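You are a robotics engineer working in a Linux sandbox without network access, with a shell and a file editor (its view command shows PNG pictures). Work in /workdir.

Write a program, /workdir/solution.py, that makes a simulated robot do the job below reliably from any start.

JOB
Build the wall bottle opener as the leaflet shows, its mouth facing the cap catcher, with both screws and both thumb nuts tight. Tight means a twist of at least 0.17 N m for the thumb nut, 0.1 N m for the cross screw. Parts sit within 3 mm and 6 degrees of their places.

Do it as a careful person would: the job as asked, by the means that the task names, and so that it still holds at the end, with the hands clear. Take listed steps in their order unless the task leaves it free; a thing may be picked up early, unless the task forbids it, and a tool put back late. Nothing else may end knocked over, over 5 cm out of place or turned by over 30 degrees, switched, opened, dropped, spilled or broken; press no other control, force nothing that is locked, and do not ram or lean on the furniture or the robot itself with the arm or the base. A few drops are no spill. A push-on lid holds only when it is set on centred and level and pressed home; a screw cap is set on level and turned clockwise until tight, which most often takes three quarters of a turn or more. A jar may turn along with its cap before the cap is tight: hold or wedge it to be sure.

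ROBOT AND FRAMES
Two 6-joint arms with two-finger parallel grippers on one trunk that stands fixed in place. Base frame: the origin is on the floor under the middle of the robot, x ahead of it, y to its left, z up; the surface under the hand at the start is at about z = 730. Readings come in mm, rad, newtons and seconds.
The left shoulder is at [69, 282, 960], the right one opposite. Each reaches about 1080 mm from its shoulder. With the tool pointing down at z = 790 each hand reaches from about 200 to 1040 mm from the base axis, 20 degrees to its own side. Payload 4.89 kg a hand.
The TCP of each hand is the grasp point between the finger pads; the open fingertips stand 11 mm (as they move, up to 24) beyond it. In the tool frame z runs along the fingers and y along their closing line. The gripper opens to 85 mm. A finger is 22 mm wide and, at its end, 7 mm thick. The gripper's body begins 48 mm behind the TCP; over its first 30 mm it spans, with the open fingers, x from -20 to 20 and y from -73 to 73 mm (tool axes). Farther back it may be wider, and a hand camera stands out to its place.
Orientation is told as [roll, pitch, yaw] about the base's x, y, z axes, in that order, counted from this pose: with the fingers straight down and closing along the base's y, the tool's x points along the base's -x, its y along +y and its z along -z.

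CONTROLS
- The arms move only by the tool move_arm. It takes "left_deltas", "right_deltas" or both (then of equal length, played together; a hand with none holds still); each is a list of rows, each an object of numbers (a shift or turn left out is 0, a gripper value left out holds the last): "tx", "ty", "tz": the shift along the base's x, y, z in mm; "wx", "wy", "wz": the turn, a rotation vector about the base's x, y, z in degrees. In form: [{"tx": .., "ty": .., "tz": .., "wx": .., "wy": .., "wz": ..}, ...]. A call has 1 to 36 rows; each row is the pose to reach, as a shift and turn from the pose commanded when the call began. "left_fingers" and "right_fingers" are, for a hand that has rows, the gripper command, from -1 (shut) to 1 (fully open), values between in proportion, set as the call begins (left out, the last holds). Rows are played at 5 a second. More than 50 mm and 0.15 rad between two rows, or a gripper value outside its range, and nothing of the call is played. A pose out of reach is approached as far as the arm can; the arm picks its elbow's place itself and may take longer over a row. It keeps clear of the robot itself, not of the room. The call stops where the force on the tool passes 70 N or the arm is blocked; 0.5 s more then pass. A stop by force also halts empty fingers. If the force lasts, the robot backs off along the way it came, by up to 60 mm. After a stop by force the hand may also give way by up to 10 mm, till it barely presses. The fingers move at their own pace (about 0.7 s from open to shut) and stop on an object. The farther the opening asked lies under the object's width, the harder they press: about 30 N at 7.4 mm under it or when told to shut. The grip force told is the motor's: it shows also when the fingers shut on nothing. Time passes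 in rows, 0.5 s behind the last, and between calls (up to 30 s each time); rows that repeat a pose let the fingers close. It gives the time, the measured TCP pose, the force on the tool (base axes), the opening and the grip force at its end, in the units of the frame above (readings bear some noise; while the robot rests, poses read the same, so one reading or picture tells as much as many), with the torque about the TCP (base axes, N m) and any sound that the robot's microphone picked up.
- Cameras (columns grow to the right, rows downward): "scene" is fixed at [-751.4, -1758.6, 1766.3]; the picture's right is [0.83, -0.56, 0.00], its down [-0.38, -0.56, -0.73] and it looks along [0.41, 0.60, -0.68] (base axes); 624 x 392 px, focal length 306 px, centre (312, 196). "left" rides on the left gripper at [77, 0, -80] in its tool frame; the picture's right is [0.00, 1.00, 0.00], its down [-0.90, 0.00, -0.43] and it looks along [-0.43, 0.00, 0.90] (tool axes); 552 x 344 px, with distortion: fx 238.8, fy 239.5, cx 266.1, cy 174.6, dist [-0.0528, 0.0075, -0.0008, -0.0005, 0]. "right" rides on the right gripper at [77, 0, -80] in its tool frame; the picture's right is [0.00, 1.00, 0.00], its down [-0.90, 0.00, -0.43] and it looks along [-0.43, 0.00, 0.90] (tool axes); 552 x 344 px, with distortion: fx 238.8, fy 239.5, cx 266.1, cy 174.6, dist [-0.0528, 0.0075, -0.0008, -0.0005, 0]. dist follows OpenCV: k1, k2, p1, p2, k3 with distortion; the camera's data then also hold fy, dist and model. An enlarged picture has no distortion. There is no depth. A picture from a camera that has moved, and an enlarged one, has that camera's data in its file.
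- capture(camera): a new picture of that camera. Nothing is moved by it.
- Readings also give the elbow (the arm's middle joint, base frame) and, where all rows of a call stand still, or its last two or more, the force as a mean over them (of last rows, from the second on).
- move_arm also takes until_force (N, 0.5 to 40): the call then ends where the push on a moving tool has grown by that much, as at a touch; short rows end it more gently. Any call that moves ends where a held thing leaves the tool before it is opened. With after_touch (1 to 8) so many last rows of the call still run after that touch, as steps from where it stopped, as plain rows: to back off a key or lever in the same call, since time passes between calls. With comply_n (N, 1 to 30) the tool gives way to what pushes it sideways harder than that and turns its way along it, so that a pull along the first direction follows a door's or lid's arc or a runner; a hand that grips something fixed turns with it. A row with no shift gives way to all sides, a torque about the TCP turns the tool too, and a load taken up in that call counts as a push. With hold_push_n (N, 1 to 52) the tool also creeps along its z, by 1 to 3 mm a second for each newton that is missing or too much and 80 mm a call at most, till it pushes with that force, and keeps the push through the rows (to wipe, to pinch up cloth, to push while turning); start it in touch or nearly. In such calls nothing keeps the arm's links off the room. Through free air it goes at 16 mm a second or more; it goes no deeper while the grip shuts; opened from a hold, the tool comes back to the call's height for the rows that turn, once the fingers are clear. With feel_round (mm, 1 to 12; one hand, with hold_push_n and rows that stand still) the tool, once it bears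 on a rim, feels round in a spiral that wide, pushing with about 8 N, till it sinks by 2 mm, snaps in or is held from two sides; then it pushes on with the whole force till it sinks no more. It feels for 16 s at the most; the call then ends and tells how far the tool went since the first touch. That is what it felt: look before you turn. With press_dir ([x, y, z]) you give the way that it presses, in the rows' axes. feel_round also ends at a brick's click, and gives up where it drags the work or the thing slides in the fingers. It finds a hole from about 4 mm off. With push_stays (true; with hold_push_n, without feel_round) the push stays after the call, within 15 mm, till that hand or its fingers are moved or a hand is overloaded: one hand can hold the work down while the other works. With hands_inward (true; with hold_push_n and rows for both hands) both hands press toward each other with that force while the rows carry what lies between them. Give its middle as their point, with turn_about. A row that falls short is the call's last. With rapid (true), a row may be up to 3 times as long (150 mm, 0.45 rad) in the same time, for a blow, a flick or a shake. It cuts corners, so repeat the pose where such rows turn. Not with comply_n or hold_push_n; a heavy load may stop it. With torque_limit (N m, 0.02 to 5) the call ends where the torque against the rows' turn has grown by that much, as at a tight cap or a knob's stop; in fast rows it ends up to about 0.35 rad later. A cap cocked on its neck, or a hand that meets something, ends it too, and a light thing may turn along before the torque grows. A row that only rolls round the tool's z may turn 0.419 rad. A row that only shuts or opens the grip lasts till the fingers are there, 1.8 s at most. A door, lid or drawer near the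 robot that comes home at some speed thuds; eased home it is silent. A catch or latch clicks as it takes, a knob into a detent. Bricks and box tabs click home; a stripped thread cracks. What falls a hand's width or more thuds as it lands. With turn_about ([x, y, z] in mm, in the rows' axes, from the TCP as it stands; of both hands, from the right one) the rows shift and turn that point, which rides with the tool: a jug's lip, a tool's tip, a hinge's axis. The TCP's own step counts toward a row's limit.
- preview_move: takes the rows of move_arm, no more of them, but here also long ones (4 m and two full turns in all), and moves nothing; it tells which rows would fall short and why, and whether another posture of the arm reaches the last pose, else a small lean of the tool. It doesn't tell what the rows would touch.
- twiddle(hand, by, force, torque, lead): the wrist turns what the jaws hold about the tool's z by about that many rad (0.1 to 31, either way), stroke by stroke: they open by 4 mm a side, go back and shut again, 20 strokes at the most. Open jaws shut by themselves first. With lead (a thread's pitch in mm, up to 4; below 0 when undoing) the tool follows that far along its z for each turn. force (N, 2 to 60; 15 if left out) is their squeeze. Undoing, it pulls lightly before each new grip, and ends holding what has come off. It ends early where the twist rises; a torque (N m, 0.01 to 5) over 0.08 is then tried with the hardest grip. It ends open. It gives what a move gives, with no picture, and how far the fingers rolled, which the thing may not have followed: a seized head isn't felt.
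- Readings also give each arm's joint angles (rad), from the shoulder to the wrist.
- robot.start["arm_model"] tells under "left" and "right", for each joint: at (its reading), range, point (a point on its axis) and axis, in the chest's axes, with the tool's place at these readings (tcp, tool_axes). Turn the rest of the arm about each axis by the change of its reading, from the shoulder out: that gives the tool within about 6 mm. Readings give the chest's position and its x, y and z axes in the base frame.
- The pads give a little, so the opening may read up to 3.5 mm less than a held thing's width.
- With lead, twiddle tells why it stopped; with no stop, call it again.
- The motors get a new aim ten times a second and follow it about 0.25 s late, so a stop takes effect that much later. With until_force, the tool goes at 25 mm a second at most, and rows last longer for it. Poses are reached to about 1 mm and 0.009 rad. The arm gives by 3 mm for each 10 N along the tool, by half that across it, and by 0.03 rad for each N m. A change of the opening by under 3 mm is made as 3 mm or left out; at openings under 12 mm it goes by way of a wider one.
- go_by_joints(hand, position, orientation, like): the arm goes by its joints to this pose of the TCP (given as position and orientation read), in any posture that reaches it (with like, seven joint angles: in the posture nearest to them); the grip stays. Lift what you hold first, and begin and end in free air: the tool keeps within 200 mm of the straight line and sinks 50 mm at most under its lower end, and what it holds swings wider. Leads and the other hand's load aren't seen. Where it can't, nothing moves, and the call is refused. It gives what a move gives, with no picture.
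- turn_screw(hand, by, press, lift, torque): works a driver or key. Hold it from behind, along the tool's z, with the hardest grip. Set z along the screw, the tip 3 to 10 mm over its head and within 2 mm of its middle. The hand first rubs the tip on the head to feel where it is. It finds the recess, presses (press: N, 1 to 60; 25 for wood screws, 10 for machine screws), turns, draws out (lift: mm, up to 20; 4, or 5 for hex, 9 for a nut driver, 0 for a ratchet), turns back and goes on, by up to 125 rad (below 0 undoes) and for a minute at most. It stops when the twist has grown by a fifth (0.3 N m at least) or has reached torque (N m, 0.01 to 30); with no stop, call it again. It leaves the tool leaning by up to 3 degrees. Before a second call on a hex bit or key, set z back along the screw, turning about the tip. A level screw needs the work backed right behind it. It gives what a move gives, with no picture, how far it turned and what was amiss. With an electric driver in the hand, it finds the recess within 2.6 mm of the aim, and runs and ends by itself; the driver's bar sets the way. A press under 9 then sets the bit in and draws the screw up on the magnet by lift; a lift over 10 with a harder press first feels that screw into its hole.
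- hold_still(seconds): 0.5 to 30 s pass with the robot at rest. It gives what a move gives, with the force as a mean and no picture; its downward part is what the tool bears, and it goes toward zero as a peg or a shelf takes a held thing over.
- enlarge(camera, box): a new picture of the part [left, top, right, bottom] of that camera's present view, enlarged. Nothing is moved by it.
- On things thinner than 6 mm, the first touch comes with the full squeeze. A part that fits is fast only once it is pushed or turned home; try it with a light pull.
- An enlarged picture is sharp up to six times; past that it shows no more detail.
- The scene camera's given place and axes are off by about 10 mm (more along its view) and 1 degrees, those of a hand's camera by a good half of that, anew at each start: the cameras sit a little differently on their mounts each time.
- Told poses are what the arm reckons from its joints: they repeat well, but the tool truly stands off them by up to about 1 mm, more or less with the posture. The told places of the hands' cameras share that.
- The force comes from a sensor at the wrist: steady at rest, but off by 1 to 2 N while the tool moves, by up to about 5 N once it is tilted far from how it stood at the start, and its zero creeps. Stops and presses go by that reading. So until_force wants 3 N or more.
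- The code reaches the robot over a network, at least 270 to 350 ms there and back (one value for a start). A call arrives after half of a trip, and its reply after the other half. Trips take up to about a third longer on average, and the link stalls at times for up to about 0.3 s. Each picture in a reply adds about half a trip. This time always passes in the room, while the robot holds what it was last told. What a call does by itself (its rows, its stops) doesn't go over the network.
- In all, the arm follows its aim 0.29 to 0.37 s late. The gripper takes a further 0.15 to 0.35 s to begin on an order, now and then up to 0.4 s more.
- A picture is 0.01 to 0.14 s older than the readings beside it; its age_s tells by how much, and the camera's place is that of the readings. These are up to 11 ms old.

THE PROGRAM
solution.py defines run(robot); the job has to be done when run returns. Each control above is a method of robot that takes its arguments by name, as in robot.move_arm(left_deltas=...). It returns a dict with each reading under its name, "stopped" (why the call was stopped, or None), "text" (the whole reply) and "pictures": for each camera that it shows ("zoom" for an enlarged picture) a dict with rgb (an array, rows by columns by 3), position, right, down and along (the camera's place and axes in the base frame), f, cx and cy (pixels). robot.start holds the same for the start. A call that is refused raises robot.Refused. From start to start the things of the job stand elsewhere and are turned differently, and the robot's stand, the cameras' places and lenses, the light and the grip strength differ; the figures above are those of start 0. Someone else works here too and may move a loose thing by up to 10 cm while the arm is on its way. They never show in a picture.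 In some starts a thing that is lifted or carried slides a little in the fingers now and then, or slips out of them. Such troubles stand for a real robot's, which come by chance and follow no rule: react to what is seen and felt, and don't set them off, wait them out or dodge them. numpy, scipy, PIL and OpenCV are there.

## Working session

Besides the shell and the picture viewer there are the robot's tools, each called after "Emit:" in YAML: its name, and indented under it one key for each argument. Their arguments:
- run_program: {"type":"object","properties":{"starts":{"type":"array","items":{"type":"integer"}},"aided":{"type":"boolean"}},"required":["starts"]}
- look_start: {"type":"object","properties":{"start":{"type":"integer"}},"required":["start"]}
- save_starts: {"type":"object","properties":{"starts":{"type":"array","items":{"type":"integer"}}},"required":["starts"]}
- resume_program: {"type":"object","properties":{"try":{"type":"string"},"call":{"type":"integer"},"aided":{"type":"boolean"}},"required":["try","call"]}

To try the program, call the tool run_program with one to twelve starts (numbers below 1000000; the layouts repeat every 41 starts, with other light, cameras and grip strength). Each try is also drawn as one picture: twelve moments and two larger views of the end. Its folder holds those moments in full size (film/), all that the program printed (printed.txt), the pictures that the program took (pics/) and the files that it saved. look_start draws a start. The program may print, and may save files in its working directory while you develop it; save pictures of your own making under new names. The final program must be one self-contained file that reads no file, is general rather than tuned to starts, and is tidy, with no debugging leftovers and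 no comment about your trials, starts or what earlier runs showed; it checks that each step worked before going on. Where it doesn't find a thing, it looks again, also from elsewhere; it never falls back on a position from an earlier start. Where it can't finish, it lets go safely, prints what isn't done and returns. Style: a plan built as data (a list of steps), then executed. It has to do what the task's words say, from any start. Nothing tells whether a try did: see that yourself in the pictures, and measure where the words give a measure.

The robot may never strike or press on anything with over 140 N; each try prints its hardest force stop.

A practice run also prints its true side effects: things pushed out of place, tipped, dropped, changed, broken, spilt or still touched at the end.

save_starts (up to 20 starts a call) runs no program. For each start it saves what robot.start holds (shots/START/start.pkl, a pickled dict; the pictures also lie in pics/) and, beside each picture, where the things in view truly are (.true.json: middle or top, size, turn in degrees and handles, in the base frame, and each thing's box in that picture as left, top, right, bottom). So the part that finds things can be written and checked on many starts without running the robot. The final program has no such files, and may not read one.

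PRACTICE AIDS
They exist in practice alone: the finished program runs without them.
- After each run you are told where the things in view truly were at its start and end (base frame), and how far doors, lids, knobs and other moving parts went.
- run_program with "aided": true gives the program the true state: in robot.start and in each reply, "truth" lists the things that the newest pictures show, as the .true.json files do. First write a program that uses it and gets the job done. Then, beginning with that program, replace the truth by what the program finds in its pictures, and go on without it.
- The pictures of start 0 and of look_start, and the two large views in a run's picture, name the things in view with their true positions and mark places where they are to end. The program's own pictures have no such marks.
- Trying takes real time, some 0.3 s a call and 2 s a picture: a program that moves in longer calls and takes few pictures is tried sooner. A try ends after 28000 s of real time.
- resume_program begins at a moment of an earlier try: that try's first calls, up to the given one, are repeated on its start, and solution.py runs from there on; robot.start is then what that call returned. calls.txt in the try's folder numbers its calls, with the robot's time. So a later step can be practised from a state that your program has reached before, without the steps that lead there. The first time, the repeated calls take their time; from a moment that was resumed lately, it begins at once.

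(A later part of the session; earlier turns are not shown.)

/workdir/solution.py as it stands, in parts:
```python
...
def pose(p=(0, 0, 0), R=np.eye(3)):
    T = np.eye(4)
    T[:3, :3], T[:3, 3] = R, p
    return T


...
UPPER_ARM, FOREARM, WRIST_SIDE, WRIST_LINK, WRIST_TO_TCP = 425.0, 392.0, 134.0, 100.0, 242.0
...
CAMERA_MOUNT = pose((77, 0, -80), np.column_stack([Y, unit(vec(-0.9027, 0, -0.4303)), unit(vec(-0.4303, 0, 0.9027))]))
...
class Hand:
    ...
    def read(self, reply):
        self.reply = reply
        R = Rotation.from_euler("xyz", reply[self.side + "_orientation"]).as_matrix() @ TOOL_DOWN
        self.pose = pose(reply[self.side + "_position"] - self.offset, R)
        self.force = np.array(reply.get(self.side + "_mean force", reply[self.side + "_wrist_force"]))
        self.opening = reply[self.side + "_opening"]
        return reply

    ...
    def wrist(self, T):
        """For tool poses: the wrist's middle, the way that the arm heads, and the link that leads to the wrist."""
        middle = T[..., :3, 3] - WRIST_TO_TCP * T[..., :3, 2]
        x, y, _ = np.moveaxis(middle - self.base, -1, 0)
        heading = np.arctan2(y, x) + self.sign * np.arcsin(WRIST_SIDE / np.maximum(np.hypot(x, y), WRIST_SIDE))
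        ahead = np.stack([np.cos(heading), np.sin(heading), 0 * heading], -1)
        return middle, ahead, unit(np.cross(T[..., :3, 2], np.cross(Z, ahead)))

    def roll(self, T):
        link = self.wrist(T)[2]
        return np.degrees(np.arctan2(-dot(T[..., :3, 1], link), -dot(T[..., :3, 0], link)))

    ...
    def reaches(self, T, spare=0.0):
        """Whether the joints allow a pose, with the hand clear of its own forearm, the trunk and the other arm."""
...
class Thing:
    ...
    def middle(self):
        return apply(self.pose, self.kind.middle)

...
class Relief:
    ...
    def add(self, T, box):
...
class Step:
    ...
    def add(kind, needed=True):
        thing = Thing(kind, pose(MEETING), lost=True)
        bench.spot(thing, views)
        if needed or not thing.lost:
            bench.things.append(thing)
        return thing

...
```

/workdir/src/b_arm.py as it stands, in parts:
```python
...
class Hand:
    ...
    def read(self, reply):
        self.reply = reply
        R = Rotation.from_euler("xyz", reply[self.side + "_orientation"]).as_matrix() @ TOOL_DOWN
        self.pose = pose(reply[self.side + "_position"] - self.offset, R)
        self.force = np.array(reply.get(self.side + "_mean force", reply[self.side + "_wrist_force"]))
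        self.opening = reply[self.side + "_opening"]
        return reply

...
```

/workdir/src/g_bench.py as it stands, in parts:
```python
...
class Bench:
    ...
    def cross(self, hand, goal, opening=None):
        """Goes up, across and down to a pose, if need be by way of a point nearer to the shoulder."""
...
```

```bash
cd /workdir && cat src/*.py | grep -v '# DEV$' > solution.py && python3 -m py_compile solution.py && grep -c DEV solution.py; wc -l solution.py; grep -n -i -E "truth|open\(|pickle|json|trial |start [0-9]|earlier run" solution.py; awk 'length>120' solution.py | wc -l
cat > /tmp/chk.py <<'EOF'
import ast, builtins, symtable
src=open('/workdir/solution.py').read(); tree=ast.parse(src)
# unused locals / args
for fn in ast.walk(tree):
    if isinstance(fn,(ast.FunctionDef,)):
        stores={}; loads=set()
        for n in ast.walk(fn):
            if isinstance(n,ast.Name):
                (stores.setdefault(n.id,n.lineno) if isinstance(n.ctx,ast.Store) else loads.add(n.id))
            if isinstance(n,ast.ExceptHandler) and n.name: stores.setdefault(n.name,n.lineno)
        for a in fn.args.args: stores.setdefault(a.arg,fn.lineno)
        for k,l in stores.items():
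            if k not in loads and k not in('_','self'): print('unused',fn.name,k,l)
# undefined globals
top=symtable.symtable(src,'s','exec'); defined={s.get_name() for s in top.get_symbols() if s.is_assigned() or s.is_imported() or s.is_namespace()}
used=set()
def walk(t):
    for s in t.get_symbols():
        if s.is_referenced() and (s.is_global() or t is top):
            used.add(s.get_name())
            if s.get_name() not in defined and not hasattr(builtins,s.get_name()): print('undefined',s.get_name(),t.get_name())
    for c in t.get_children(): walk(c)
walk(top); print('unused globals',defined-used)
attrs_set={n.attr for n in ast.walk(tree) if isinstance(n,ast.Attribute) and isinstance(n.ctx,ast.Store)}
attrs_get={n.attr for n in ast.walk(tree) if isinstance(n,ast.Attribute) and isinstance(n.ctx,ast.Load)}
print('unread attrs',attrs_set-attrs_get)
EOF
python3 /tmp/chk.py; python3 -c "
import time; t=time.time(); import solution; print('import ok', round(time.time()-t,1), len(solution.PLAN))"
```

```text
0
2463 solution.py
0
unused globals {'SIDE_X', 'run'}
unread attrs {'reply'}
import ok 0.5 15
```

```bash
cd /workdir && sed -i 's/^        self.reply = reply$/        self.reply = reply  # DEV/' src/b_arm.py && cat src/*.py | grep -v '# DEV$' > solution.py && python3 -m py_compile solution.py && python3 /tmp/chk.py; grep -n "SIDE_X\|\.reply" solution.py; grep -n "^\s*#" solution.py | grep -v -- "-----"; cp solution.py old/final_a.py; md5sum solution.py
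```

```text
unused globals {'run', 'SIDE_X'}
unread attrs set()
615:POCKET_X, SCREW_Y, SIDE_X, SIDE_Y, BOTTOM_X, STUDS_X = -75.0, 31.0, 92.0, 52.0, 130.0, (66.0, 118.0)
2414:          [flat(SIDE_X, y, GROOVE_FLOOR, 90) for y in both(SIDE_Y)], (SIDE_GROOVE,)),
15:# Poses (4 x 4 matrices, mm and degrees)
104:# Arms
276:# Pictures, and fitting known shapes to them
318:# Colours are logarithms: red over green, green over blue and brightness, counted from the table's colour. Each material
319:# has a mean, a spread and the correlations between the three.
611:# The parts. Each has its origin in the middle of its foot as it stands when fitted.
913:# Room for the arm, and the choice of grips
1098:# Finding things by their colours and outlines
1227:# The bench: where things are, and how the hands move over them, look at them, take them and put them down
1338:    # Moving about
1392:    # Looking
1623:    # Taking and putting down
1901:# The jobs
2389:# The plan
4d844bd248ebd22247f294af181b2a38  solution.py
```

Emit:
run_program:
  starts: [186,187,188,189,190,191,192,193,194,195]

```text
start 186: the program ran to its end; ended at 1767 s after 558 calls; force stops 0; side effects: none; picture: runs/033_start186/film.png
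truly, at the start (base frame, mm): oak backboard middle [592.0, -143.0, 771.0], turned -7.0 degrees; notched catcher side middle [647.0, -289.0, 766.0], turned -87.0 degrees; notched catcher side middle [649.0, -337.0, 766.0], turned -87.0 degrees; catcher bottom middle [651.0, -385.0, 762.0], turned -87.0 degrees; front slat middle [844.0, -213.0, 736.0], turned 139.0 degrees; front slat middle [901.0, -410.0, 736.0], turned 156.0 degrees; cast opener middle [788.0, 63.0, 746.0], turned -29.0 degrees; thumb nut middle [940.0, -255.0, 737.0], turned -102.0 degrees; cross screw middle [837.0, 206.0, 734.0], turned 101.0 degrees; cross screw middle [933.0, 156.0, 734.0], turned 141.0 degrees; panel rack middle [649.0, -337.0, 743.0], turned -87.0 degrees; cross screwdriver middle [723.0, 321.0, 745.0], turned -8.0 degrees
truly, at the end (base frame, mm): oak backboard middle [594.0, -144.0, 771.0], turned -7.0 degrees; notched catcher side middle [679.0, -206.0, 772.0], turned -97.0 degrees; notched catcher side middle [692.0, -103.0, 772.0], turned -96.0 degrees; catcher bottom middle [723.0, -158.0, 768.0], turned -7.0 degrees; front slat middle [660.0, -151.0, 800.0], turned 173.0 degrees; front slat middle [711.0, -157.0, 800.0], turned 173.0 degrees; cast opener middle [519.0, -135.0, 763.0], turned -7.0 degrees; thumb nut middle [711.0, -157.0, 813.0], turned 90.0 degrees; thumb nut middle [660.0, -151.0, 813.0], turned -36.0 degrees; cross screw middle [516.0, -166.0, 748.0], turned 33.0 degrees; cross screw middle [523.0, -104.0, 748.0], turned -102.0 degrees; backing square middle [663.0, 540.0, 736.0], turned -90.0 degrees; opener blank middle [718.0, 458.0, 741.0], turned 0.0 degrees; maple bottle opener middle [623.0, -865.0, 741.0], turned -90.0 degrees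; heel block middle [748.0, 540.0, 743.0], turned -90.0 degrees; jig base middle [728.0, 750.0, 771.0], turned -90.0 degrees
Could not run the second thumb nut tight: the thumb nut slipped out of the fingers.
The bottle opener is built.

start 187: the program ran to its end; ended at 1778 s after 537 calls; force stops 0; side effects: none; picture: runs/033_start187/film.png
truly, at the start (base frame, mm): oak backboard middle [768.0, 0.0, 771.0], turned -90.0 degrees; notched catcher side middle [638.0, -248.0, 766.0], turned -99.0 degrees; notched catcher side middle [631.0, -296.0, 766.0], turned -99.0 degrees; catcher bottom middle [623.0, -343.0, 762.0], turned -99.0 degrees; front slat middle [761.0, -355.0, 736.0], turned -15.0 degrees; front slat middle [928.0, -311.0, 736.0], turned 108.0 degrees; cast opener middle [726.0, 218.0, 746.0], turned -160.0 degrees; thumb nut middle [657.0, 18.0, 737.0], turned 128.0 degrees; thumb nut middle [888.0, -151.0, 737.0], turned -95.0 degrees; cross screw middle [851.0, -63.0, 734.0], turned -74.0 degrees; cross screw middle [882.0, 213.0, 734.0], turned 119.0 degrees; panel rack middle [631.0, -296.0, 743.0], turned -99.0 degrees; cross screwdriver middle [748.0, 357.0, 745.0], turned -30.0 degrees
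truly, at the end (base frame, mm): oak backboard middle [769.0, 1.0, 771.0], turned -90.0 degrees; notched catcher side middle [821.0, -91.0, 772.0], turned 0.0 degrees; notched catcher side middle [717.0, -91.0, 772.0], turned 0.0 degrees; catcher bottom middle [769.0, -130.0, 768.0], turned -90.0 degrees; front slat middle [769.0, -65.0, 800.0], turned -90.0 degrees; front slat middle [769.0, -117.0, 800.0], turned 90.0 degrees; cast opener middle [769.0, 75.0, 763.0], turned -90.0 degrees; thumb nut middle [769.0, -65.0, 813.0], turned -57.0 degrees; thumb nut middle [768.0, -117.0, 813.0], turned 123.0 degrees; cross screw middle [739.0, 76.0, 748.0], turned -4.0 degrees; backing square middle [663.0, 590.0, 736.0], turned -90.0 degrees; maple bottle opener middle [623.0, -815.0, 741.0], turned -90.0 degrees; opener blank middle [718.0, 508.0, 741.0], turned 0.0 degrees; heel block middle [748.0, 590.0, 743.0], turned -90.0 degrees
The bottle opener is built.

start 188: the program ran to its end; ended at 1689 s after 508 calls; force stops 0; side effects: none; picture: runs/033_start188/film.png
truly, at the start (base frame, mm): oak backboard middle [519.0, 58.0, 771.0], turned 116.0 degrees; notched catcher side middle [600.0, -214.0, 766.0], turned -56.0 degrees; notched catcher side middle [627.0, -254.0, 766.0], turned -56.0 degrees; catcher bottom middle [654.0, -294.0, 762.0], turned -56.0 degrees; front slat middle [793.0, -220.0, 736.0], turned 160.0 degrees; front slat middle [815.0, -397.0, 736.0], turned -86.0 degrees; cast opener middle [726.0, 41.0, 746.0], turned 110.0 degrees; thumb nut middle [835.0, -321.0, 737.0], turned 74.0 degrees; thumb nut middle [843.0, 52.0, 737.0], turned 139.0 degrees; cross screw middle [801.0, 23.0, 734.0], turned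 112.0 degrees; cross screw middle [827.0, -124.0, 734.0], turned 96.0 degrees; panel rack middle [627.0, -254.0, 743.0], turned -56.0 degrees; cross screwdriver middle [672.0, 368.0, 745.0], turned 12.0 degrees; screw block middle [863.0, 130.0, 741.0], turned -90.0 degrees; opener blank middle [668.0, 508.0, 741.0], turned 0.0 degrees
truly, at the end (base frame, mm): oak backboard middle [516.0, 55.0, 771.0], turned 115.0 degrees; notched catcher side middle [523.0, 161.0, 772.0], turned 25.0 degrees; notched catcher side middle [429.0, 116.0, 772.0], turned 25.0 degrees; catcher bottom middle [460.0, 172.0, 768.0], turned -64.0 degrees; front slat middle [487.0, 115.0, 800.0], turned 115.0 degrees; front slat middle [465.0, 162.0, 800.0], turned -65.0 degrees; cast opener middle [548.0, -13.0, 763.0], turned 115.0 degrees; thumb nut middle [487.0, 115.0, 813.0], turned -56.0 degrees; thumb nut middle [465.0, 162.0, 813.0], turned 30.0 degrees; cross screw middle [576.0, 1.0, 748.0], turned -157.0 degrees; cross screw middle [520.0, -26.0, 748.0], turned -5.0 degrees; backing square middle [613.0, 590.0, 736.0], turned -90.0 degrees; maple bottle opener middle [573.0, -815.0, 741.0], turned -90.0 degrees; opener blank middle [668.0, 508.0, 741.0], turned 0.0 degrees; heel block middle [698.0, 590.0, 743.0], turned -90.0 degrees; jig base middle [678.0, 800.0, 771.0], turned -90.0 degrees
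The bottle opener is built.

start 189: the program ran to its end; ended at 1922 s after 588 calls; force stops 0; side effects: none; picture: runs/033_start189/film.png
truly, at the start (base frame, mm): oak backboard middle [655.0, 249.0, 771.0], turned -163.0 degrees; notched catcher side middle [722.0, -58.0, 766.0], turned -110.0 degrees; notched catcher side middle [705.0, -103.0, 766.0], turned -110.0 degrees; catcher bottom middle [689.0, -148.0, 762.0], turned -110.0 degrees; front slat middle [808.0, 36.0, 736.0], turned -178.0 degrees; front slat middle [850.0, -218.0, 736.0], turned -45.0 degrees; cast opener middle [662.0, 48.0, 746.0], turned -133.0 degrees; thumb nut middle [819.0, -111.0, 737.0], turned 92.0 degrees; thumb nut middle [872.0, -124.0, 737.0], turned 140.0 degrees; cross screw middle [847.0, -3.0, 734.0], turned -51.0 degrees; cross screwdriver middle [718.0, 454.0, 745.0], turned -30.0 degrees; panel rack middle [705.0, -103.0, 743.0], turned -110.0 degrees
truly, at the end (base frame, mm): oak backboard middle [658.0, 247.0, 771.0], turned -163.0 degrees; notched catcher side middle [585.0, 170.0, 772.0], turned -73.0 degrees; notched catcher side middle [554.0, 270.0, 772.0], turned -73.0 degrees; catcher bottom middle [533.0, 209.0, 768.0], turned -163.0 degrees; front slat middle [594.0, 228.0, 800.0], turned -163.0 degrees; front slat middle [545.0, 212.0, 800.0], turned 17.0 degrees; cast opener middle [729.0, 270.0, 763.0], turned -163.0 degrees; thumb nut middle [595.0, 228.0, 813.0], turned -72.0 degrees; thumb nut middle [545.0, 212.0, 813.0], turned -27.0 degrees; cross screw middle [738.0, 240.0, 748.0], turned 86.0 degrees; maple bottle opener middle [623.0, -715.0, 741.0], turned -90.0 degrees; backing square middle [663.0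, 690.0, 736.0], turned -90.0 degrees; walnut bottle opener middle [623.0, -795.0, 741.0], turned -90.0 degrees; opener blank middle [718.0, 608.0, 741.0], turned 0.0 degrees; cross screwdriver middle [717.0, 449.0, 745.0], turned -32.0 degrees; heel block middle [748.0, 690.0, 743.0], turned -90.0 degrees
Could not set the second screw in its hole: the fingers missed the screw.
The bottle opener is built.

start 190: the program ran to its end; ended at 1119 s after 386 calls; force stops 0; side effects: wall bottom is still touched; picture: runs/033_start190/film.png
truly, at the start (base frame, mm): oak backboard middle [629.0, 113.0, 771.0], turned 129.0 degrees; notched catcher side middle [782.0, -165.0, 766.0], turned -122.0 degrees; notched catcher side middle [756.0, -205.0, 766.0], turned -122.0 degrees; catcher bottom middle [731.0, -246.0, 762.0], turned -122.0 degrees; front slat middle [858.0, -77.0, 736.0], turned -82.0 degrees; front slat middle [1080.0, -166.0, 736.0], turned 164.0 degrees; cast opener middle [610.0, 323.0, 746.0], turned -89.0 degrees; thumb nut middle [879.0, -102.0, 740.0], turned 35.0 degrees; thumb nut middle [801.0, 307.0, 737.0], turned 167.0 degrees; cross screw middle [836.0, -13.0, 734.0], turned 2.0 degrees; panel rack middle [756.0, -205.0, 743.0], turned -122.0 degrees; cross screwdriver middle [837.0, 466.0, 745.0], turned -4.0 degrees; opener blank middle [718.0, 608.0, 741.0], turned 0.0 degrees
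truly, at the end (base frame, mm): oak backboard middle [630.0, 113.0, 771.0], turned 131.0 degrees; notched catcher side middle [531.0, 147.0, 772.0], turned -139.0 degrees; notched catcher side middle [609.0, 216.0, 772.0], turned -139.0 degrees; catcher bottom middle [544.0, 209.0, 829.0], turned -49.0 degrees; front slat middle [858.0, -77.0, 736.0], turned -82.0 degrees; front slat middle [1080.0, -166.0, 736.0], turned 164.0 degrees; cast opener middle [680.0, 57.0, 763.0], turned 131.0 degrees; thumb nut middle [879.0, -102.0, 740.0], turned 35.0 degrees; thumb nut middle [801.0, 307.0, 737.0], turned 167.0 degrees; cross screw middle [657.0, 36.0, 748.0], turned -12.0 degrees; cross screw middle [703.0, 77.0, 748.0], turned -141.0 degrees; screw block middle [913.0, 230.0, 741.0], turned -90.0 degrees; cross screwdriver middle [841.0, 466.0, 738.0], turned -7.0 degrees; nut board middle [913.0, 70.0, 743.0], turned -90.0 degrees; opener blank middle [718.0, 608.0, 741.0], turned 0.0 degrees
Could not stand the bottom panel in its groove: the left hand has no way there.
Could not look for harm after a setback: the left hand has no way there.
Could not look for harm after a setback: the left hand has no way there.
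Could not look for harm after a setback: the left hand has no way there.
Could not look for harm after a setback: the left hand has no way there.
Could not look for harm after a setback: the left hand has no way there.
Could not look for harm after a setback: the left hand has no way there.
Could not look for harm after a setback: the left hand has no way there.
Could not look for harm after a setback: the left hand has no way there.
Could not look for harm after a setback: the left hand has no way there.
Could not look for harm after a setback: the left hand has no way there.
Could not look for harm after a setback: the left hand has no way there.
Could not look for harm after a setback: the left hand has no way there.
Could not stand the bottom panel in its groove: the left hand has no way there.
Could not stand the bottom panel in its groove: the left hand has no way there.
Could not stand the bottom panel in its groove: the left hand has no way there.
Could not stand the bottom panel in its groove: the left hand has no way there.
Could not stand the bottom panel in its groove: the left hand has no way there.
Could not stand the bottom panel in its groove: the left hand has no way there.
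Could not stand the bottom panel in its groove: the left hand has no way there.
Could not stand the bottom panel in its groove: the left hand has no way there.
Could not stand the bottom panel in its groove: the left hand has no way there.
Could not stand the bottom panel in its groove: the left hand has no way there.
Could not stand the bottom panel in its groove: the left hand has no way there.
Not done: stand the bottom panel in its groove; lay the first slat over its stud; lay the second slat over its stud; run the first thumb nut tight; run the second thumb nut tight.

start 191: the program ran to its end; ended at 2037 s after 633 calls; force stops 0; side effects: none; picture: runs/033_start191/film.png
truly, at the start (base frame, mm): oak backboard middle [616.0, 197.0, 771.0], turned -171.0 degrees; notched catcher side middle [582.0, -204.0, 766.0], turned -56.0 degrees; notched catcher side middle [609.0, -244.0, 766.0], turned -56.0 degrees; catcher bottom middle [636.0, -284.0, 762.0], turned -56.0 degrees; front slat middle [774.0, -159.0, 736.0], turned -121.0 degrees; front slat middle [787.0, -303.0, 736.0], turned -63.0 degrees; cast opener middle [517.0, -42.0, 746.0], turned 145.0 degrees; thumb nut middle [574.0, 47.0, 737.0], turned -121.0 degrees; thumb nut middle [809.0, -252.0, 737.0], turned 110.0 degrees; cross screw middle [811.0, -60.0, 734.0], turned -4.0 degrees; cross screwdriver middle [682.0, 350.0, 745.0], turned 6.0 degrees; panel rack middle [609.0, -244.0, 743.0], turned -56.0 degrees; opener blank middle [668.0, 508.0, 741.0], turned 0.0 degrees; screw block middle [863.0, 130.0, 741.0], turned -90.0 degrees; heel block middle [698.0, 590.0, 743.0], turned -90.0 degrees; clamp bar middle [783.0, 570.0, 737.0], turned 0.0 degrees
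truly, at the end (base frame, mm): oak backboard middle [617.0, 197.0, 771.0], turned -171.0 degrees; notched catcher side middle [518.0, 234.0, 772.0], turned -81.0 degrees; notched catcher side middle [534.0, 131.0, 772.0], turned -81.0 degrees; catcher bottom middle [489.0, 176.0, 768.0], turned 9.0 degrees; front slat middle [551.0, 187.0, 800.0], turned 9.0 degrees; front slat middle [500.0, 178.0, 800.0], turned 9.0 degrees; cast opener middle [690.0, 209.0, 763.0], turned -171.0 degrees; thumb nut middle [552.0, 187.0, 813.0], turned 72.0 degrees; thumb nut middle [500.0, 179.0, 813.0], turned 179.0 degrees; cross screw middle [686.0, 240.0, 748.0], turned -104.0 degrees; backing square middle [613.0, 590.0, 736.0], turned -90.0 degrees; maple bottle opener middle [573.0, -815.0, 741.0], turned -90.0 degrees; opener blank middle [668.0, 508.0, 741.0], turned 0.0 degrees; heel block middle [698.0, 590.0, 743.0], turned -90.0 degrees; jig base middle [678.0, 800.0, 771.0], turned -90.0 degrees; walnut bottle opener middle [573.0, -895.0, 741.0], turned -90.0 degrees
Could not lay the first slat over its stud: the slat slipped out of the fingers.
Could not lay the first slat over its stud: the slat slipped out of the fingers.
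Could not lay the first slat over its stud: the slat slipped out of the fingers.
The bottle opener is built.

start 192: the program ran to its end; ended at 1665 s after 526 calls; force stops 0; side effects: none; picture: runs/033_start192/film.png
truly, at the start (base frame, mm): oak backboard middle [690.0, 202.0, 771.0], turned -1.0 degrees; notched catcher side middle [608.0, -85.0, 766.0], turned -64.0 degrees; notched catcher side middle [629.0, -128.0, 766.0], turned -64.0 degrees; catcher bottom middle [650.0, -171.0, 762.0], turned -64.0 degrees; front slat middle [755.0, -313.0, 736.0], turned 9.0 degrees; front slat middle [896.0, -91.0, 736.0], turned -12.0 degrees; cast opener middle [750.0, 345.0, 746.0], turned -59.0 degrees; thumb nut middle [861.0, 312.0, 737.0], turned 51.0 degrees; thumb nut middle [827.0, 18.0, 737.0], turned 138.0 degrees; cross screw middle [910.0, -57.0, 746.0], turned 95.0 degrees; cross screw middle [903.0, 352.0, 734.0], turned 124.0 degrees; panel rack middle [629.0, -128.0, 743.0], turned -64.0 degrees; cross screwdriver middle [763.0, 438.0, 745.0], turned -2.0 degrees; opener blank middle [718.0, 608.0, 741.0], turned 0.0 degrees; screw block middle [913.0, 230.0, 741.0], turned -90.0 degrees; backing square middle [663.0, 690.0, 736.0], turned -90.0 degrees
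truly, at the end (base frame, mm): oak backboard middle [686.0, 204.0, 771.0], turned -1.0 degrees; notched catcher side middle [777.0, 150.0, 772.0], turned -91.0 degrees; notched catcher side middle [780.0, 254.0, 772.0], turned -91.0 degrees; front slat middle [752.0, 203.0, 800.0], turned -1.0 degrees; front slat middle [804.0, 202.0, 800.0], turned 179.0 degrees; cast opener middle [611.0, 205.0, 763.0], turned -1.0 degrees; thumb nut middle [804.0, 202.0, 813.0], turned -97.0 degrees; thumb nut middle [752.0, 203.0, 813.0], turned -24.0 degrees; cross screw middle [612.0, 236.0, 748.0], turned -89.0 degrees; cross screw middle [611.0, 174.0, 748.0], turned 72.0 degrees; maple bottle opener middle [623.0, -715.0, 741.0], turned -90.0 degrees; backing square middle [663.0, 690.0, 736.0], turned -90.0 degrees; walnut bottle opener middle [623.0, -795.0, 741.0], turned -90.0 degrees; opener blank middle [718.0, 608.0, 741.0], turned 0.0 degrees; heel block middle [748.0, 690.0, 743.0], turned -90.0 degrees
The bottle opener is built.

start 193: the program ran to its end; ended at 1794 s after 555 calls; force stops 0; side effects: none; picture: runs/033_start193/film.png
truly, at the start (base frame, mm): oak backboard middle [670.0, 33.0, 771.0], turned 168.0 degrees; notched catcher side middle [655.0, -120.0, 766.0], turned -88.0 degrees; notched catcher side middle [657.0, -168.0, 766.0], turned -88.0 degrees; catcher bottom middle [659.0, -216.0, 762.0], turned -88.0 degrees; front slat middle [806.0, -351.0, 736.0], turned 178.0 degrees; front slat middle [1091.0, -255.0, 736.0], turned 119.0 degrees; cast opener middle [638.0, 299.0, 746.0], turned 141.0 degrees; thumb nut middle [1024.0, -223.0, 737.0], turned 52.0 degrees; thumb nut middle [779.0, 167.0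, 737.0], turned 112.0 degrees; cross screw middle [920.0, 68.0, 734.0], turned 84.0 degrees; cross screw middle [836.0, -183.0, 734.0], turned 33.0 degrees; panel rack middle [657.0, -168.0, 743.0], turned -88.0 degrees
truly, at the end (base frame, mm): oak backboard middle [671.0, 30.0, 771.0], turned 169.0 degrees; notched catcher side middle [591.0, 98.0, 772.0], turned -101.0 degrees; notched catcher side middle [572.0, -5.0, 772.0], turned -101.0 degrees; catcher bottom middle [544.0, 54.0, 768.0], turned -11.0 degrees; front slat middle [607.0, 42.0, 800.0], turned -11.0 degrees; front slat middle [556.0, 52.0, 800.0], turned 169.0 degrees; cast opener middle [745.0, 16.0, 763.0], turned 169.0 degrees; thumb nut middle [556.0, 52.0, 813.0], turned -58.0 degrees; thumb nut middle [607.0, 42.0, 813.0], turned -70.0 degrees; cross screw middle [739.0, -15.0, 748.0], turned 28.0 degrees; cross screw middle [751.0, 46.0, 748.0], turned -138.0 degrees; backing square middle [713.0, 590.0, 736.0], turned -90.0 degrees; maple bottle opener middle [673.0, -815.0, 741.0], turned -90.0 degrees
Could not seat the opener in its pocket: the opener is not where it was seen.
The bottle opener is built.

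start 194: the program ran to its end; ended at 2055 s after 623 calls; force stops 0; side effects: none; picture: runs/033_start194/film.png
truly, at the start (base frame, mm): oak backboard middle [745.0, 83.0, 771.0], turned -81.0 degrees; notched catcher side middle [701.0, -165.0, 766.0], turned -101.0 degrees; notched catcher side middle [692.0, -213.0, 766.0], turned -101.0 degrees; catcher bottom middle [683.0, -260.0, 762.0], turned -101.0 degrees; front slat middle [916.0, -65.0, 736.0], turned 16.0 degrees; front slat middle [837.0, -273.0, 736.0], turned 121.0 degrees; cast opener middle [536.0, 273.0, 746.0], turned -137.0 degrees; thumb nut middle [898.0, -99.0, 740.0], turned 108.0 degrees; thumb nut middle [800.0, -235.0, 737.0], turned 44.0 degrees; cross screw middle [787.0, 362.0, 734.0], turned -18.0 degrees; cross screw middle [943.0, 303.0, 734.0], turned 142.0 degrees; panel rack middle [692.0, -213.0, 743.0], turned -101.0 degrees; cross screwdriver middle [740.0, 455.0, 745.0], turned -13.0 degrees
truly, at the end (base frame, mm): oak backboard middle [744.0, 82.0, 771.0], turned -81.0 degrees; notched catcher side middle [809.0, -1.0, 772.0], turned -171.0 degrees; notched catcher side middle [706.0, -17.0, 772.0], turned 9.0 degrees; catcher bottom middle [763.0, -47.0, 768.0], turned -81.0 degrees; front slat middle [762.0, -35.0, 800.0], turned 99.0 degrees; front slat middle [754.0, 16.0, 800.0], turned 99.0 degrees; cast opener middle [732.0, 156.0, 763.0], turned -81.0 degrees; thumb nut middle [762.0, -35.0, 813.0], turned -70.0 degrees; thumb nut middle [754.0, 16.0, 813.0], turned -106.0 degrees; cross screw middle [702.0, 151.0, 748.0], turned 9.0 degrees; maple bottle opener middle [623.0, -715.0, 741.0], turned -90.0 degrees; backing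 square middle [663.0, 690.0, 736.0], turned -90.0 degrees; walnut bottle opener middle [623.0, -795.0, 741.0], turned -90.0 degrees; opener blank middle [718.0, 608.0, 741.0], turned 0.0 degrees; heel block middle [748.0, 690.0, 743.0], turned -90.0 degrees; cross screwdriver middle [743.0, 450.0, 745.0], turned -16.0 degrees
Could not lay the second slat over its stud: the fingers missed the slat.
The bottle opener is built.

start 195: the program ran to its end; ended at 1839 s after 579 calls; force stops 0; side effects: none; picture: runs/033_start195/film.png
truly, at the start (base frame, mm): oak backboard middle [775.0, 71.0, 771.0], turned -91.0 degrees; notched catcher side middle [690.0, -192.0, 766.0], turned -121.0 degrees; notched catcher side middle [665.0, -233.0, 766.0], turned -121.0 degrees; catcher bottom middle [640.0, -274.0, 762.0], turned -121.0 degrees; front slat middle [654.0, -43.0, 736.0], turned -158.0 degrees; front slat middle [858.0, -320.0, 736.0], turned -179.0 degrees; cast opener middle [519.0, 101.0, 746.0], turned -17.0 degrees; thumb nut middle [823.0, -306.0, 737.0], turned 139.0 degrees; thumb nut middle [965.0, -198.0, 737.0], turned 23.0 degrees; cross screw middle [807.0, 306.0, 734.0], turned 28.0 degrees; cross screw middle [781.0, 253.0, 734.0], turned -74.0 degrees; panel rack middle [665.0, -233.0, 743.0], turned -121.0 degrees; cross screwdriver middle [724.0, 381.0, 745.0], turned -21.0 degrees
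truly, at the end (base frame, mm): oak backboard middle [771.0, 72.0, 771.0], turned -92.0 degrees; notched catcher side middle [820.0, -21.0, 772.0], turned 178.0 degrees; notched catcher side middle [716.0, -18.0, 772.0], turned 178.0 degrees; catcher bottom middle [766.0, -58.0, 768.0], turned -92.0 degrees; front slat middle [769.0, 7.0, 800.0], turned -92.0 degrees; front slat middle [767.0, -45.0, 800.0], turned -92.0 degrees; cast opener middle [773.0, 147.0, 763.0], turned -92.0 degrees; thumb nut middle [769.0, 6.0, 813.0], turned -11.0 degrees; thumb nut middle [767.0, -46.0, 813.0], turned -150.0 degrees; backing square middle [663.0, 640.0, 736.0], turned -90.0 degrees; maple bottle opener middle [623.0, -765.0, 741.0], turned -90.0 degrees; opener blank middle [718.0, 558.0, 741.0], turned 0.0 degrees; walnut bottle opener middle [623.0, -845.0, 741.0], turned -90.0 degrees; heel block middle [748.0, 640.0, 743.0], turned -90.0 degrees
The bottle opener is built.
```

```bash
cd /workdir; ls runs/033_start190; tail -32 runs/033_start190/calls.txt | cut -c1-420; ls runs/033_start190/pics | tail -8; ls runs/033_start190/film
```

```text
calls.txt
film
film.png
pics
printed.txt
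solution.py
355 1048.9 s enlarge
356 1050.5 s move_arm
357 1054.0 s move_arm
358 1055.6 s move_arm
359 1061.8 s move_arm
360 1064.6 s move_arm
361 1065.1 s enlarge
362 1069.8 s move_arm
363 1070.2 s enlarge
364 1075.3 s move_arm
365 1080.0 s move_arm
366 1080.3 s enlarge
367 1085.1 s move_arm
368 1085.5 s enlarge
369 1089.1 s move_arm
370 1089.5 s enlarge
371 1092.3 s move_arm
372 1093.5 s move_arm
373 1095.3 s move_arm
374 1097.1 s move_arm
375 1099.3 s move_arm
376 1100.7 s move_arm
377 1101.1 s enlarge
378 1108.4 s move_arm
379 1108.8 s enlarge
380 1110.6 s enlarge
381 1113.8 s move_arm
382 1114.2 s enlarge
383 1115.9 s move_arm
384 1117.8 s move_arm
385 1118.2 s enlarge
386 1118.8 s enlarge
427_zoom.json
427_zoom.png
429_zoom.json
429_zoom.png
432_zoom.json
432_zoom.png
433_zoom.json
433_zoom.png
00_0s.png
01_24s.png
02_46s.png
03_114s.png
04_164s.png
05_207s.png
06_263s.png
07_331s.png
08_418s.png
09_723s.png
10_928s.png
11_1119s.png
```

```bash
cd /workdir && ls runs/033_start190/pics | tail -24; for n in 424 425 427 429 432 433; do echo $n; cat runs/033_start190/pics/${n}_zoom.json 2>/dev/null | tr -d ' \n' | cut -c1-600; echo; done; cat dev/planall.py | head -40; cat dev/devtools.py | head -120
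```

```text
401_zoom.json
401_zoom.png
407_zoom.json
407_zoom.png
409_zoom.json
409_zoom.png
412_zoom.json
412_zoom.png
415_zoom.json
415_zoom.png
417_zoom.json
417_zoom.png
424_zoom.json
424_zoom.png
426_zoom.json
426_zoom.png
427_zoom.json
427_zoom.png
429_zoom.json
429_zoom.png
432_zoom.json
432_zoom.png
433_zoom.json
433_zoom.png
424
{"position":[690.1,-220.2,891.3],"right":[0.5508,0.8346,-0.0002],"down":[0.756,-0.4988,0.4239],"along":[0.3538,-0.2337,-0.9057],"f":332.6,"cx":273.3,"cy":180.3,"age_s":0.118}

425

427
{"position":[511.7,178.5,954.2],"right":[-0.6642,0.7476,0.0068],"down":[0.6937,0.6129,0.3785],"along":[0.2788,0.256,-0.9256],"f":331.8,"cx":271.0,"cy":180.3,"age_s":0.128}

429
{"position":[305.4,406.9,1101.9],"right":[0.639,0.7693,-0.0001],"down":[0.4887,-0.4057,0.7724],"along":[0.5941,-0.4936,-0.6352],"f":576.1,"cx":277.2,"cy":172.0,"age_s":0.127}

432
{"position":[516.0,182.6,939.7],"right":[-0.6589,0.7522,0.0088],"down":[0.7109,0.6188,0.3343],"along":[0.2459,0.2265,-0.9425],"f":324.8,"cx":273.3,"cy":227.5,"age_s":0.127}

433
{"position":[516.0,182.7,939.8],"right":[-0.6589,0.7522,0.0088],"down":[0.7108,0.6187,0.3346],"along":[0.2462,0.2267,-0.9423],"f":335.5,"cx":270.9,"cy":182.7,"age_s":0.121}

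exec(open('/workdir/dev/common.py').read()); os.chdir('/tmp'); exec(open('/workdir/dev/devtools.py').read()); os.chdir('/workdir')
import json
class Rb: pass
TR=pickle.load(open('dev/truth9.pkl','rb'))
def bench_of(k):
    r=Rb(); r.start=pickle.load(open(f'shots/{k}/start.pkl','rb'))
    b=Bench(r); DEV.truth={}
    for f in glob.glob(f'shots/{k}/pics/*.true.json'):
        tr=json.load(open(f)); DEV.note(dict(truth=tr if isinstance(tr,list) else tr['things']))
    DEV.note(dict(truth=TR.get(k,[]))); b.things=DEV.things()
    return b
def route(b,th,finish):
    """simulates fetch"""
    kind=th.kind; txt=''
    for _ in range(5):
        relief=b.relief(th); stops=b.stops(kind)
        leg=next_leg(relief,b.hands,th,finish(relief),stops)
        r=b.blocker(th,leg is None)
        if r: txt+=f'(aside {r.kind.name})'; r.pose=r.kind.lying(turn(r.kind.rests[0]),*b.free_spots(r.kind)[0]); continue
        if leg is None:
            def shove(t,anchors,distance,hands=None,toward=None):
                nonlocal txt
                rs=b.relief(),b.relief(t)
                cost,start,shift=min((rake(*rs,h,t,a,distance,toward) for a in anchors for h in b.hands),key=lambda o:o[0])
                if np.isinf(cost): raise Setback('x')
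                txt+=f'(shove {t.kind.name[:3]})'; t.pose=shifted(t.pose,shift-5*unit(shift)); b.update()
            b.shove=shove; b.inspect=lambda t:None
            try: b.dislodge(th)
            except Setback: return txt+f'FAIL{np.round(th.middle)}'
            continue
        a=angle_between(leg.tool[:3,2],-Z)
        txt+=f"{leg.hand.side[0]}{a:.0f}"+('' if leg.stop is None else '*')
        if leg.stop is None: return txt
        th.pose=next(t for s,t in stops if s is leg.stop)
    return txt+'LOOP'
def near(b,point,distance):
    hand=min(b.hands,key=lambda h:np.linalg.norm(apply(b.board.pose,point)-h.base))
    cost,start,shift=min((rake(b.relief(),b.relief(b.board),hand,b.board,a,distance) for a in apply(b.board.pose,[point+X*x for x in (0,-25,25,-50,50)])),key=lambda o:o[0])
    if np.isinf(cost): return '(BOARDFAIL)'
    b.board.pose=shifted(b.board.pose,shift-5*unit(shift)); b.update()


class Dev:
    """Development only."""
    NAMES = {'oak backboard': BOARD, 'cast opener': OPENER, 'notched catcher side': SIDE, 'catcher bottom': BOTTOM, 'front slat': SLAT, 'cross screw': SCREW,
             'thumb nut': NUT, 'cross screwdriver': DRIVER, 'panel rack': RACK, 'screw block': SCREW_BLOCK, 'nut board': NUT_BOARD, 'wall opener leaflet': LEAFLET}

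    def __init__(self):
        import time
        np.set_printoptions(precision=2, suppress=True, linewidth=250)
        self.truth, self.latest, self.n, self.t, self.calls, self.lines = {}, [], 0, 0, 0, open('log.txt', 'w')
        self.data, self.clock = open('data.pkl', 'wb'), time.process_time

    def dump(self, **k):
        import pickle
        pickle.dump(k, self.data); self.data.flush()

    def log(self, *a):
        print(f'[{self.t:.0f}s v{self.n}]', *[round(float(v), 2) if isinstance(v, (float, np.floating)) else v for v in a], file=self.lines, flush=True)

    def call(self, hand, options, reply):
        self.t = reply['time']
        sound = [l for l in reply['text'].split('\n') if 'sound' in l or 'heard' in l or 'microphone' in l]
        if reply['stopped'] and ('until_force' not in options or 'left the tool' in reply['stopped']) or sound:
            self.log('CALL', hand.side, {k: v for k, v in options.items() if 'deltas' not in k}, reply['stopped'], sound, 'at', hand.pose[:3, 3])

    def short(self, hand, path):
        T = path[-1]
        middle, ahead, link = hand.wrist(T)
        rows = [dict(zip(("tx", "ty", "tz", "wx", "wy", "wz"), map(float, np.r_[T[:3, 3] - hand.aim[:3, 3], rotvec_of(T[:3, :3] @ hand.aim[:3, :3].T)])))]
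        self.log('SHORT', hand.side, 'goal', T[:3, 3], T[:3, 2], 'at', hand.pose[:3, 3], 'force', hand.force, 'wrist', middle, 'joints', np.array(hand.reply.get(hand.side + '_joint angles', [])),
                 hand.robot.preview_move(**{hand.side + '_deltas': rows})['text'][:200])

    def picture(self, hand, reply):
        self.note(reply)
        self.n += 1
        self.dump(what='view', n=self.n, pic={k: v for k, v in reply['pictures']['zoom'].items() if k != 'rgb'}, lens=hand.lens_error, opening=hand.opening,
                  side=hand.side, pose=hand.pose, offset=hand.offset, colour=hand.table_colour, truth=reply.get('truth'))

    def note(self, reply):
        self.latest = reply.get('truth') or []
        for t in self.latest:
            for k in [k for k in self.truth if k[0] == t['name'] and np.linalg.norm(np.subtract(k[1], t['centre'])) < 8]:
                del self.truth[k]
            self.truth[t['name'], tuple(t['centre'])] = t

    def error(self, kind, T, pool=None):
        ts = [t for t in (self.latest if pool is None else pool) if self.NAMES.get(t['name']) is kind]
        if not ts:
            return ''
        m = apply(T, kind.middle)
        t = min(ts, key=lambda t: np.linalg.norm(m - t['centre']))
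        yaw = heading_of(T[:3, 2]) + 180 if kind in (SCREW, DRIVER) else yaw_of(T)
        return f"err {np.round(m - t['centre'], 1)} yaw {wrap(yaw - t['yaw'], 360 if kind in (BOARD, OPENER, SCREW, DRIVER) else 180):.0f} tilt {angle_between(T[:3, 2], Z):.0f}/{t['tilt']}"

    def fit(self, thing, views, start, result):
        self.dump(what='fit', n=self.n, kind=thing.kind.name, pose=result.pose, start=start, support=result.support, count=result.count, views=len(views))

    def loaded(self, hand, seen, before, tag='load'):
        k, held = hand.load.thing.kind, inv(hand.pose) @ seen.pose
        self.log('  ' + tag, k.name, 'support', seen.support, seen.count, 'slid', apply(held, k.middle) - apply(before, k.middle),
                 rotvec_of(held[:3, :3] @ before[:3, :3].T), self.error(k, seen.pose))
        self.dump(what='best', n=self.n, kind=k.name, pose=seen.pose)

    def tip(self, hand, rough, seen):
        held = inv(hand.pose) @ seen.pose
        self.log('  tip support', rough.support, seen.support, 'held', held[:3, 3], 'rough', (inv(hand.pose) @ rough.pose)[:3, 3], 'was', hand.load.held[:3, 3])
        self.dump(what='best', n=self.n, kind=DRIVER.name, pose=seen.pose, was=hand.pose @ hand.load.held, pads=hand.pads)

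    def seen(self, tag, thing, seen):
        self.log('  ' + tag, thing.kind.name, 'support', seen.support, seen.count, 'moved', apply(seen.pose, thing.kind.middle) - thing.middle, self.error(thing.kind, seen.pose))
        self.dump(what='best', n=self.n, kind=thing.kind.name, pose=seen.pose)

    def recognised(self, bench, thing, views, found, starts):
        best = max(found, key=lambda e: e[0])
        self.log('recognised', thing.kind.name, views[0].hand.side, 'support', best[1], 'fill', best[2], 'at', apply(best[3], thing.kind.middle).round(), self.error(thing.kind, best[3]),
                 'scores', np.array([f[0] for f in found]))
        self.dump(what='best', n=self.n, kind=thing.kind.name, pose=best[3])
        self.dump(what='state', n=self.n, index=bench.things.index(thing), rough=starts[0][0], things=[(t.kind.name, t.pose, t.place, t.lost) for t in bench.things])

    def surveyed(self, bench):
        for t in bench.things:
            self.log('  survey', t.kind.name, 'LOST' * t.lost, t.middle.round(), self.error(t.kind, t.pose, list(self.truth.values())))
        self.dump(what='state', n=self.n, things=[(t.kind.name, t.pose, t.place, t.lost) for t in bench.things])

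    def confirmed(self, bench, thing, seen, goals):
        k = thing.kind
        T = nearest_twin(k, seen.pose, goals[-1])
        self.log('confirm', k.name, 'support', seen.support, seen.count, 'off', apply(seen.pose, k.middle) - apply(T, k.middle), rotvec_of(seen.pose[:3, :3] @ T[:3, :3].T), self.error(k, seen.pose))
        self.dump(what='best', n=self.n, kind=k.name, pose=seen.pose)

    def said(self, reply):
        self.t = reply['time']
        skip = ('time', 'left_', 'right_', 'chest', 'truth', 'left joints', 'right joints', '- ', 'stopped')
        return repr(reply['stopped']) + ' | ' + ' '.join(l for l in reply['text'].split('\n') if not l.startswith(skip))[:300]

    def leg(self, thing, leg, blocker):
        if blocker:
            return self.log('leg', thing.kind.name, 'BLOCKED by', blocker.kind.name)
        if leg is None:
            return self.log('leg', thing.kind.name, 'NONE')
        self.log('leg', thing.kind.name, leg.hand.side, 'grip', thing.kind.grips.index(leg.grip), 'last' if leg.stop is None else 'stop at %s' % leg.stop[:3, 3].round(),
                 'lean', round(angle_between(leg.tool[:3, 2], -Z)))

    def step(self, bench, step):
        self.log('STEP', step.text, 'cpu', round(self.clock()))

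    def trouble(self, trouble, bug=False):
        import traceback
        where = ' < '.join(f'{f.name}:{f.lineno}' for f in traceback.extract_tb(trouble.__traceback__)[:0:-1])
        self.log('BUG' if bug else 'SETBACK', repr(trouble)[:300], where)
        if bug:
            print('BUG', repr(trouble)[:200], where)

    def end(self, bench):
        self.log('END', 'cpu', round(self.clock()))

    def things(self):
        out = []
        for t in self.truth.values():
```

View /workdir/runs/033_start190/film/11_1119s.png

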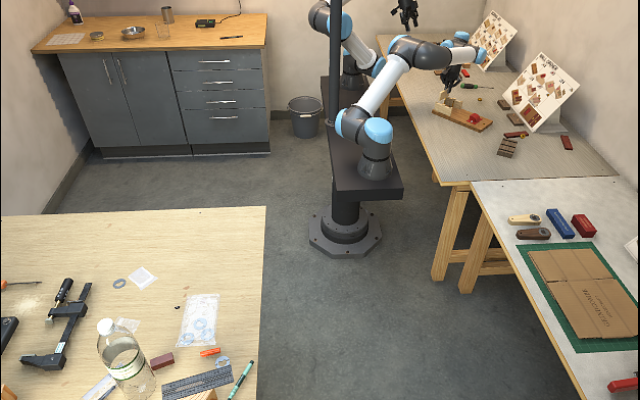

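```bash
cd /workdir && cat > dev/t190.py <<'EOF'
import json, pickle, sys
exec(open('/workdir/solution.py').read())
class Rb: pass
rb=Rb(); rb.start=pickle.load(open('/workdir/shots/0/start.pkl','rb'))
b=Bench(rb); left,right=b.hands
p=json.load(open('/workdir/runs/033_start190/pics/429_zoom.json'))
C=pose(p['position'],Rotation.from_matrix(np.column_stack([p['right'],p['down'],p['along']])).as_matrix())
T=C@inv(CAMERA_MOUNT)
for d in (0,30,60,90):
    U=T@pose(-Z*d); middle,ahead,link=left.wrist(U); fe=middle-WRIST_LINK*link-left.base
    print(d,U[:3,3].round(),U[:3,2].round(2),'wrist',middle.round(),'stretch',np.hypot(fe@ahead,fe[2]).round(),'bend',np.degrees(np.arctan2(link[2],link@ahead)).round(),'side',(U[:3,2]@np.cross(Z,ahead)).round(2),'roll',left.roll(U).round(),left.reaches(U,10),left.reaches(U,-3))
EOF
python3 dev/t190.py; grep -n "pose(-Z \* 90)" -B8 -A4 src/g_bench.py | head -30; grep -c "no way there" runs/0{30,31,32}*/log.txt | grep -v ":0"
```

```text
0 [ 385.  341. 1062.] [ 0.33 -0.27 -0.91] wrist [ 306.  406. 1281.] stretch 324.0 bend 9.0 side -0.4 roll -68.0 True True
30 [ 375.  349. 1089.] [ 0.33 -0.27 -0.91] wrist [ 296.  414. 1308.] stretch 348.0 bend 8.0 side -0.41 roll -71.0 False True
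60 [ 366.  357. 1116.] [ 0.33 -0.27 -0.91] wrist [ 287.  422. 1336.] stretch 374.0 bend 6.0 side -0.41 roll -75.0 False False
90 [ 356.  365. 1144.] [ 0.33 -0.27 -0.91] wrist [ 277.  431. 1363.] stretch 401.0 bend 4.0 side -0.42 roll -80.0 False False
505-        view = hand.look(thing.middle, 2 * thing.kind.radius + 10)
506-        seen = self.fit_load(hand, [view])
507-        if thing.kind in (SIDE, BOTTOM):
508-            load.doubtful |= seen.support < 0.65 or seen.count < 30 or max(gap(seen.pose, thing.pose)) > 2.5
509-        if load.doubtful and self.watch(hand, thing.middle):
510-            DEV.loaded(hand, seen, load.held, "alone")  # DEV
511-            watcher = hand.mate
512-            side = watcher.look(thing.middle, 240)
513:            watcher.play(watcher.between(watcher.aim, watcher.aim @ pose(-Z * 90)))
514-            self.align([side])
515-            seen = self.fit_load(hand, [view, side])
516-        DEV.loaded(hand, seen, load.held)  # DEV
517-        load.held = inv(hand.pose) @ seen.pose
```

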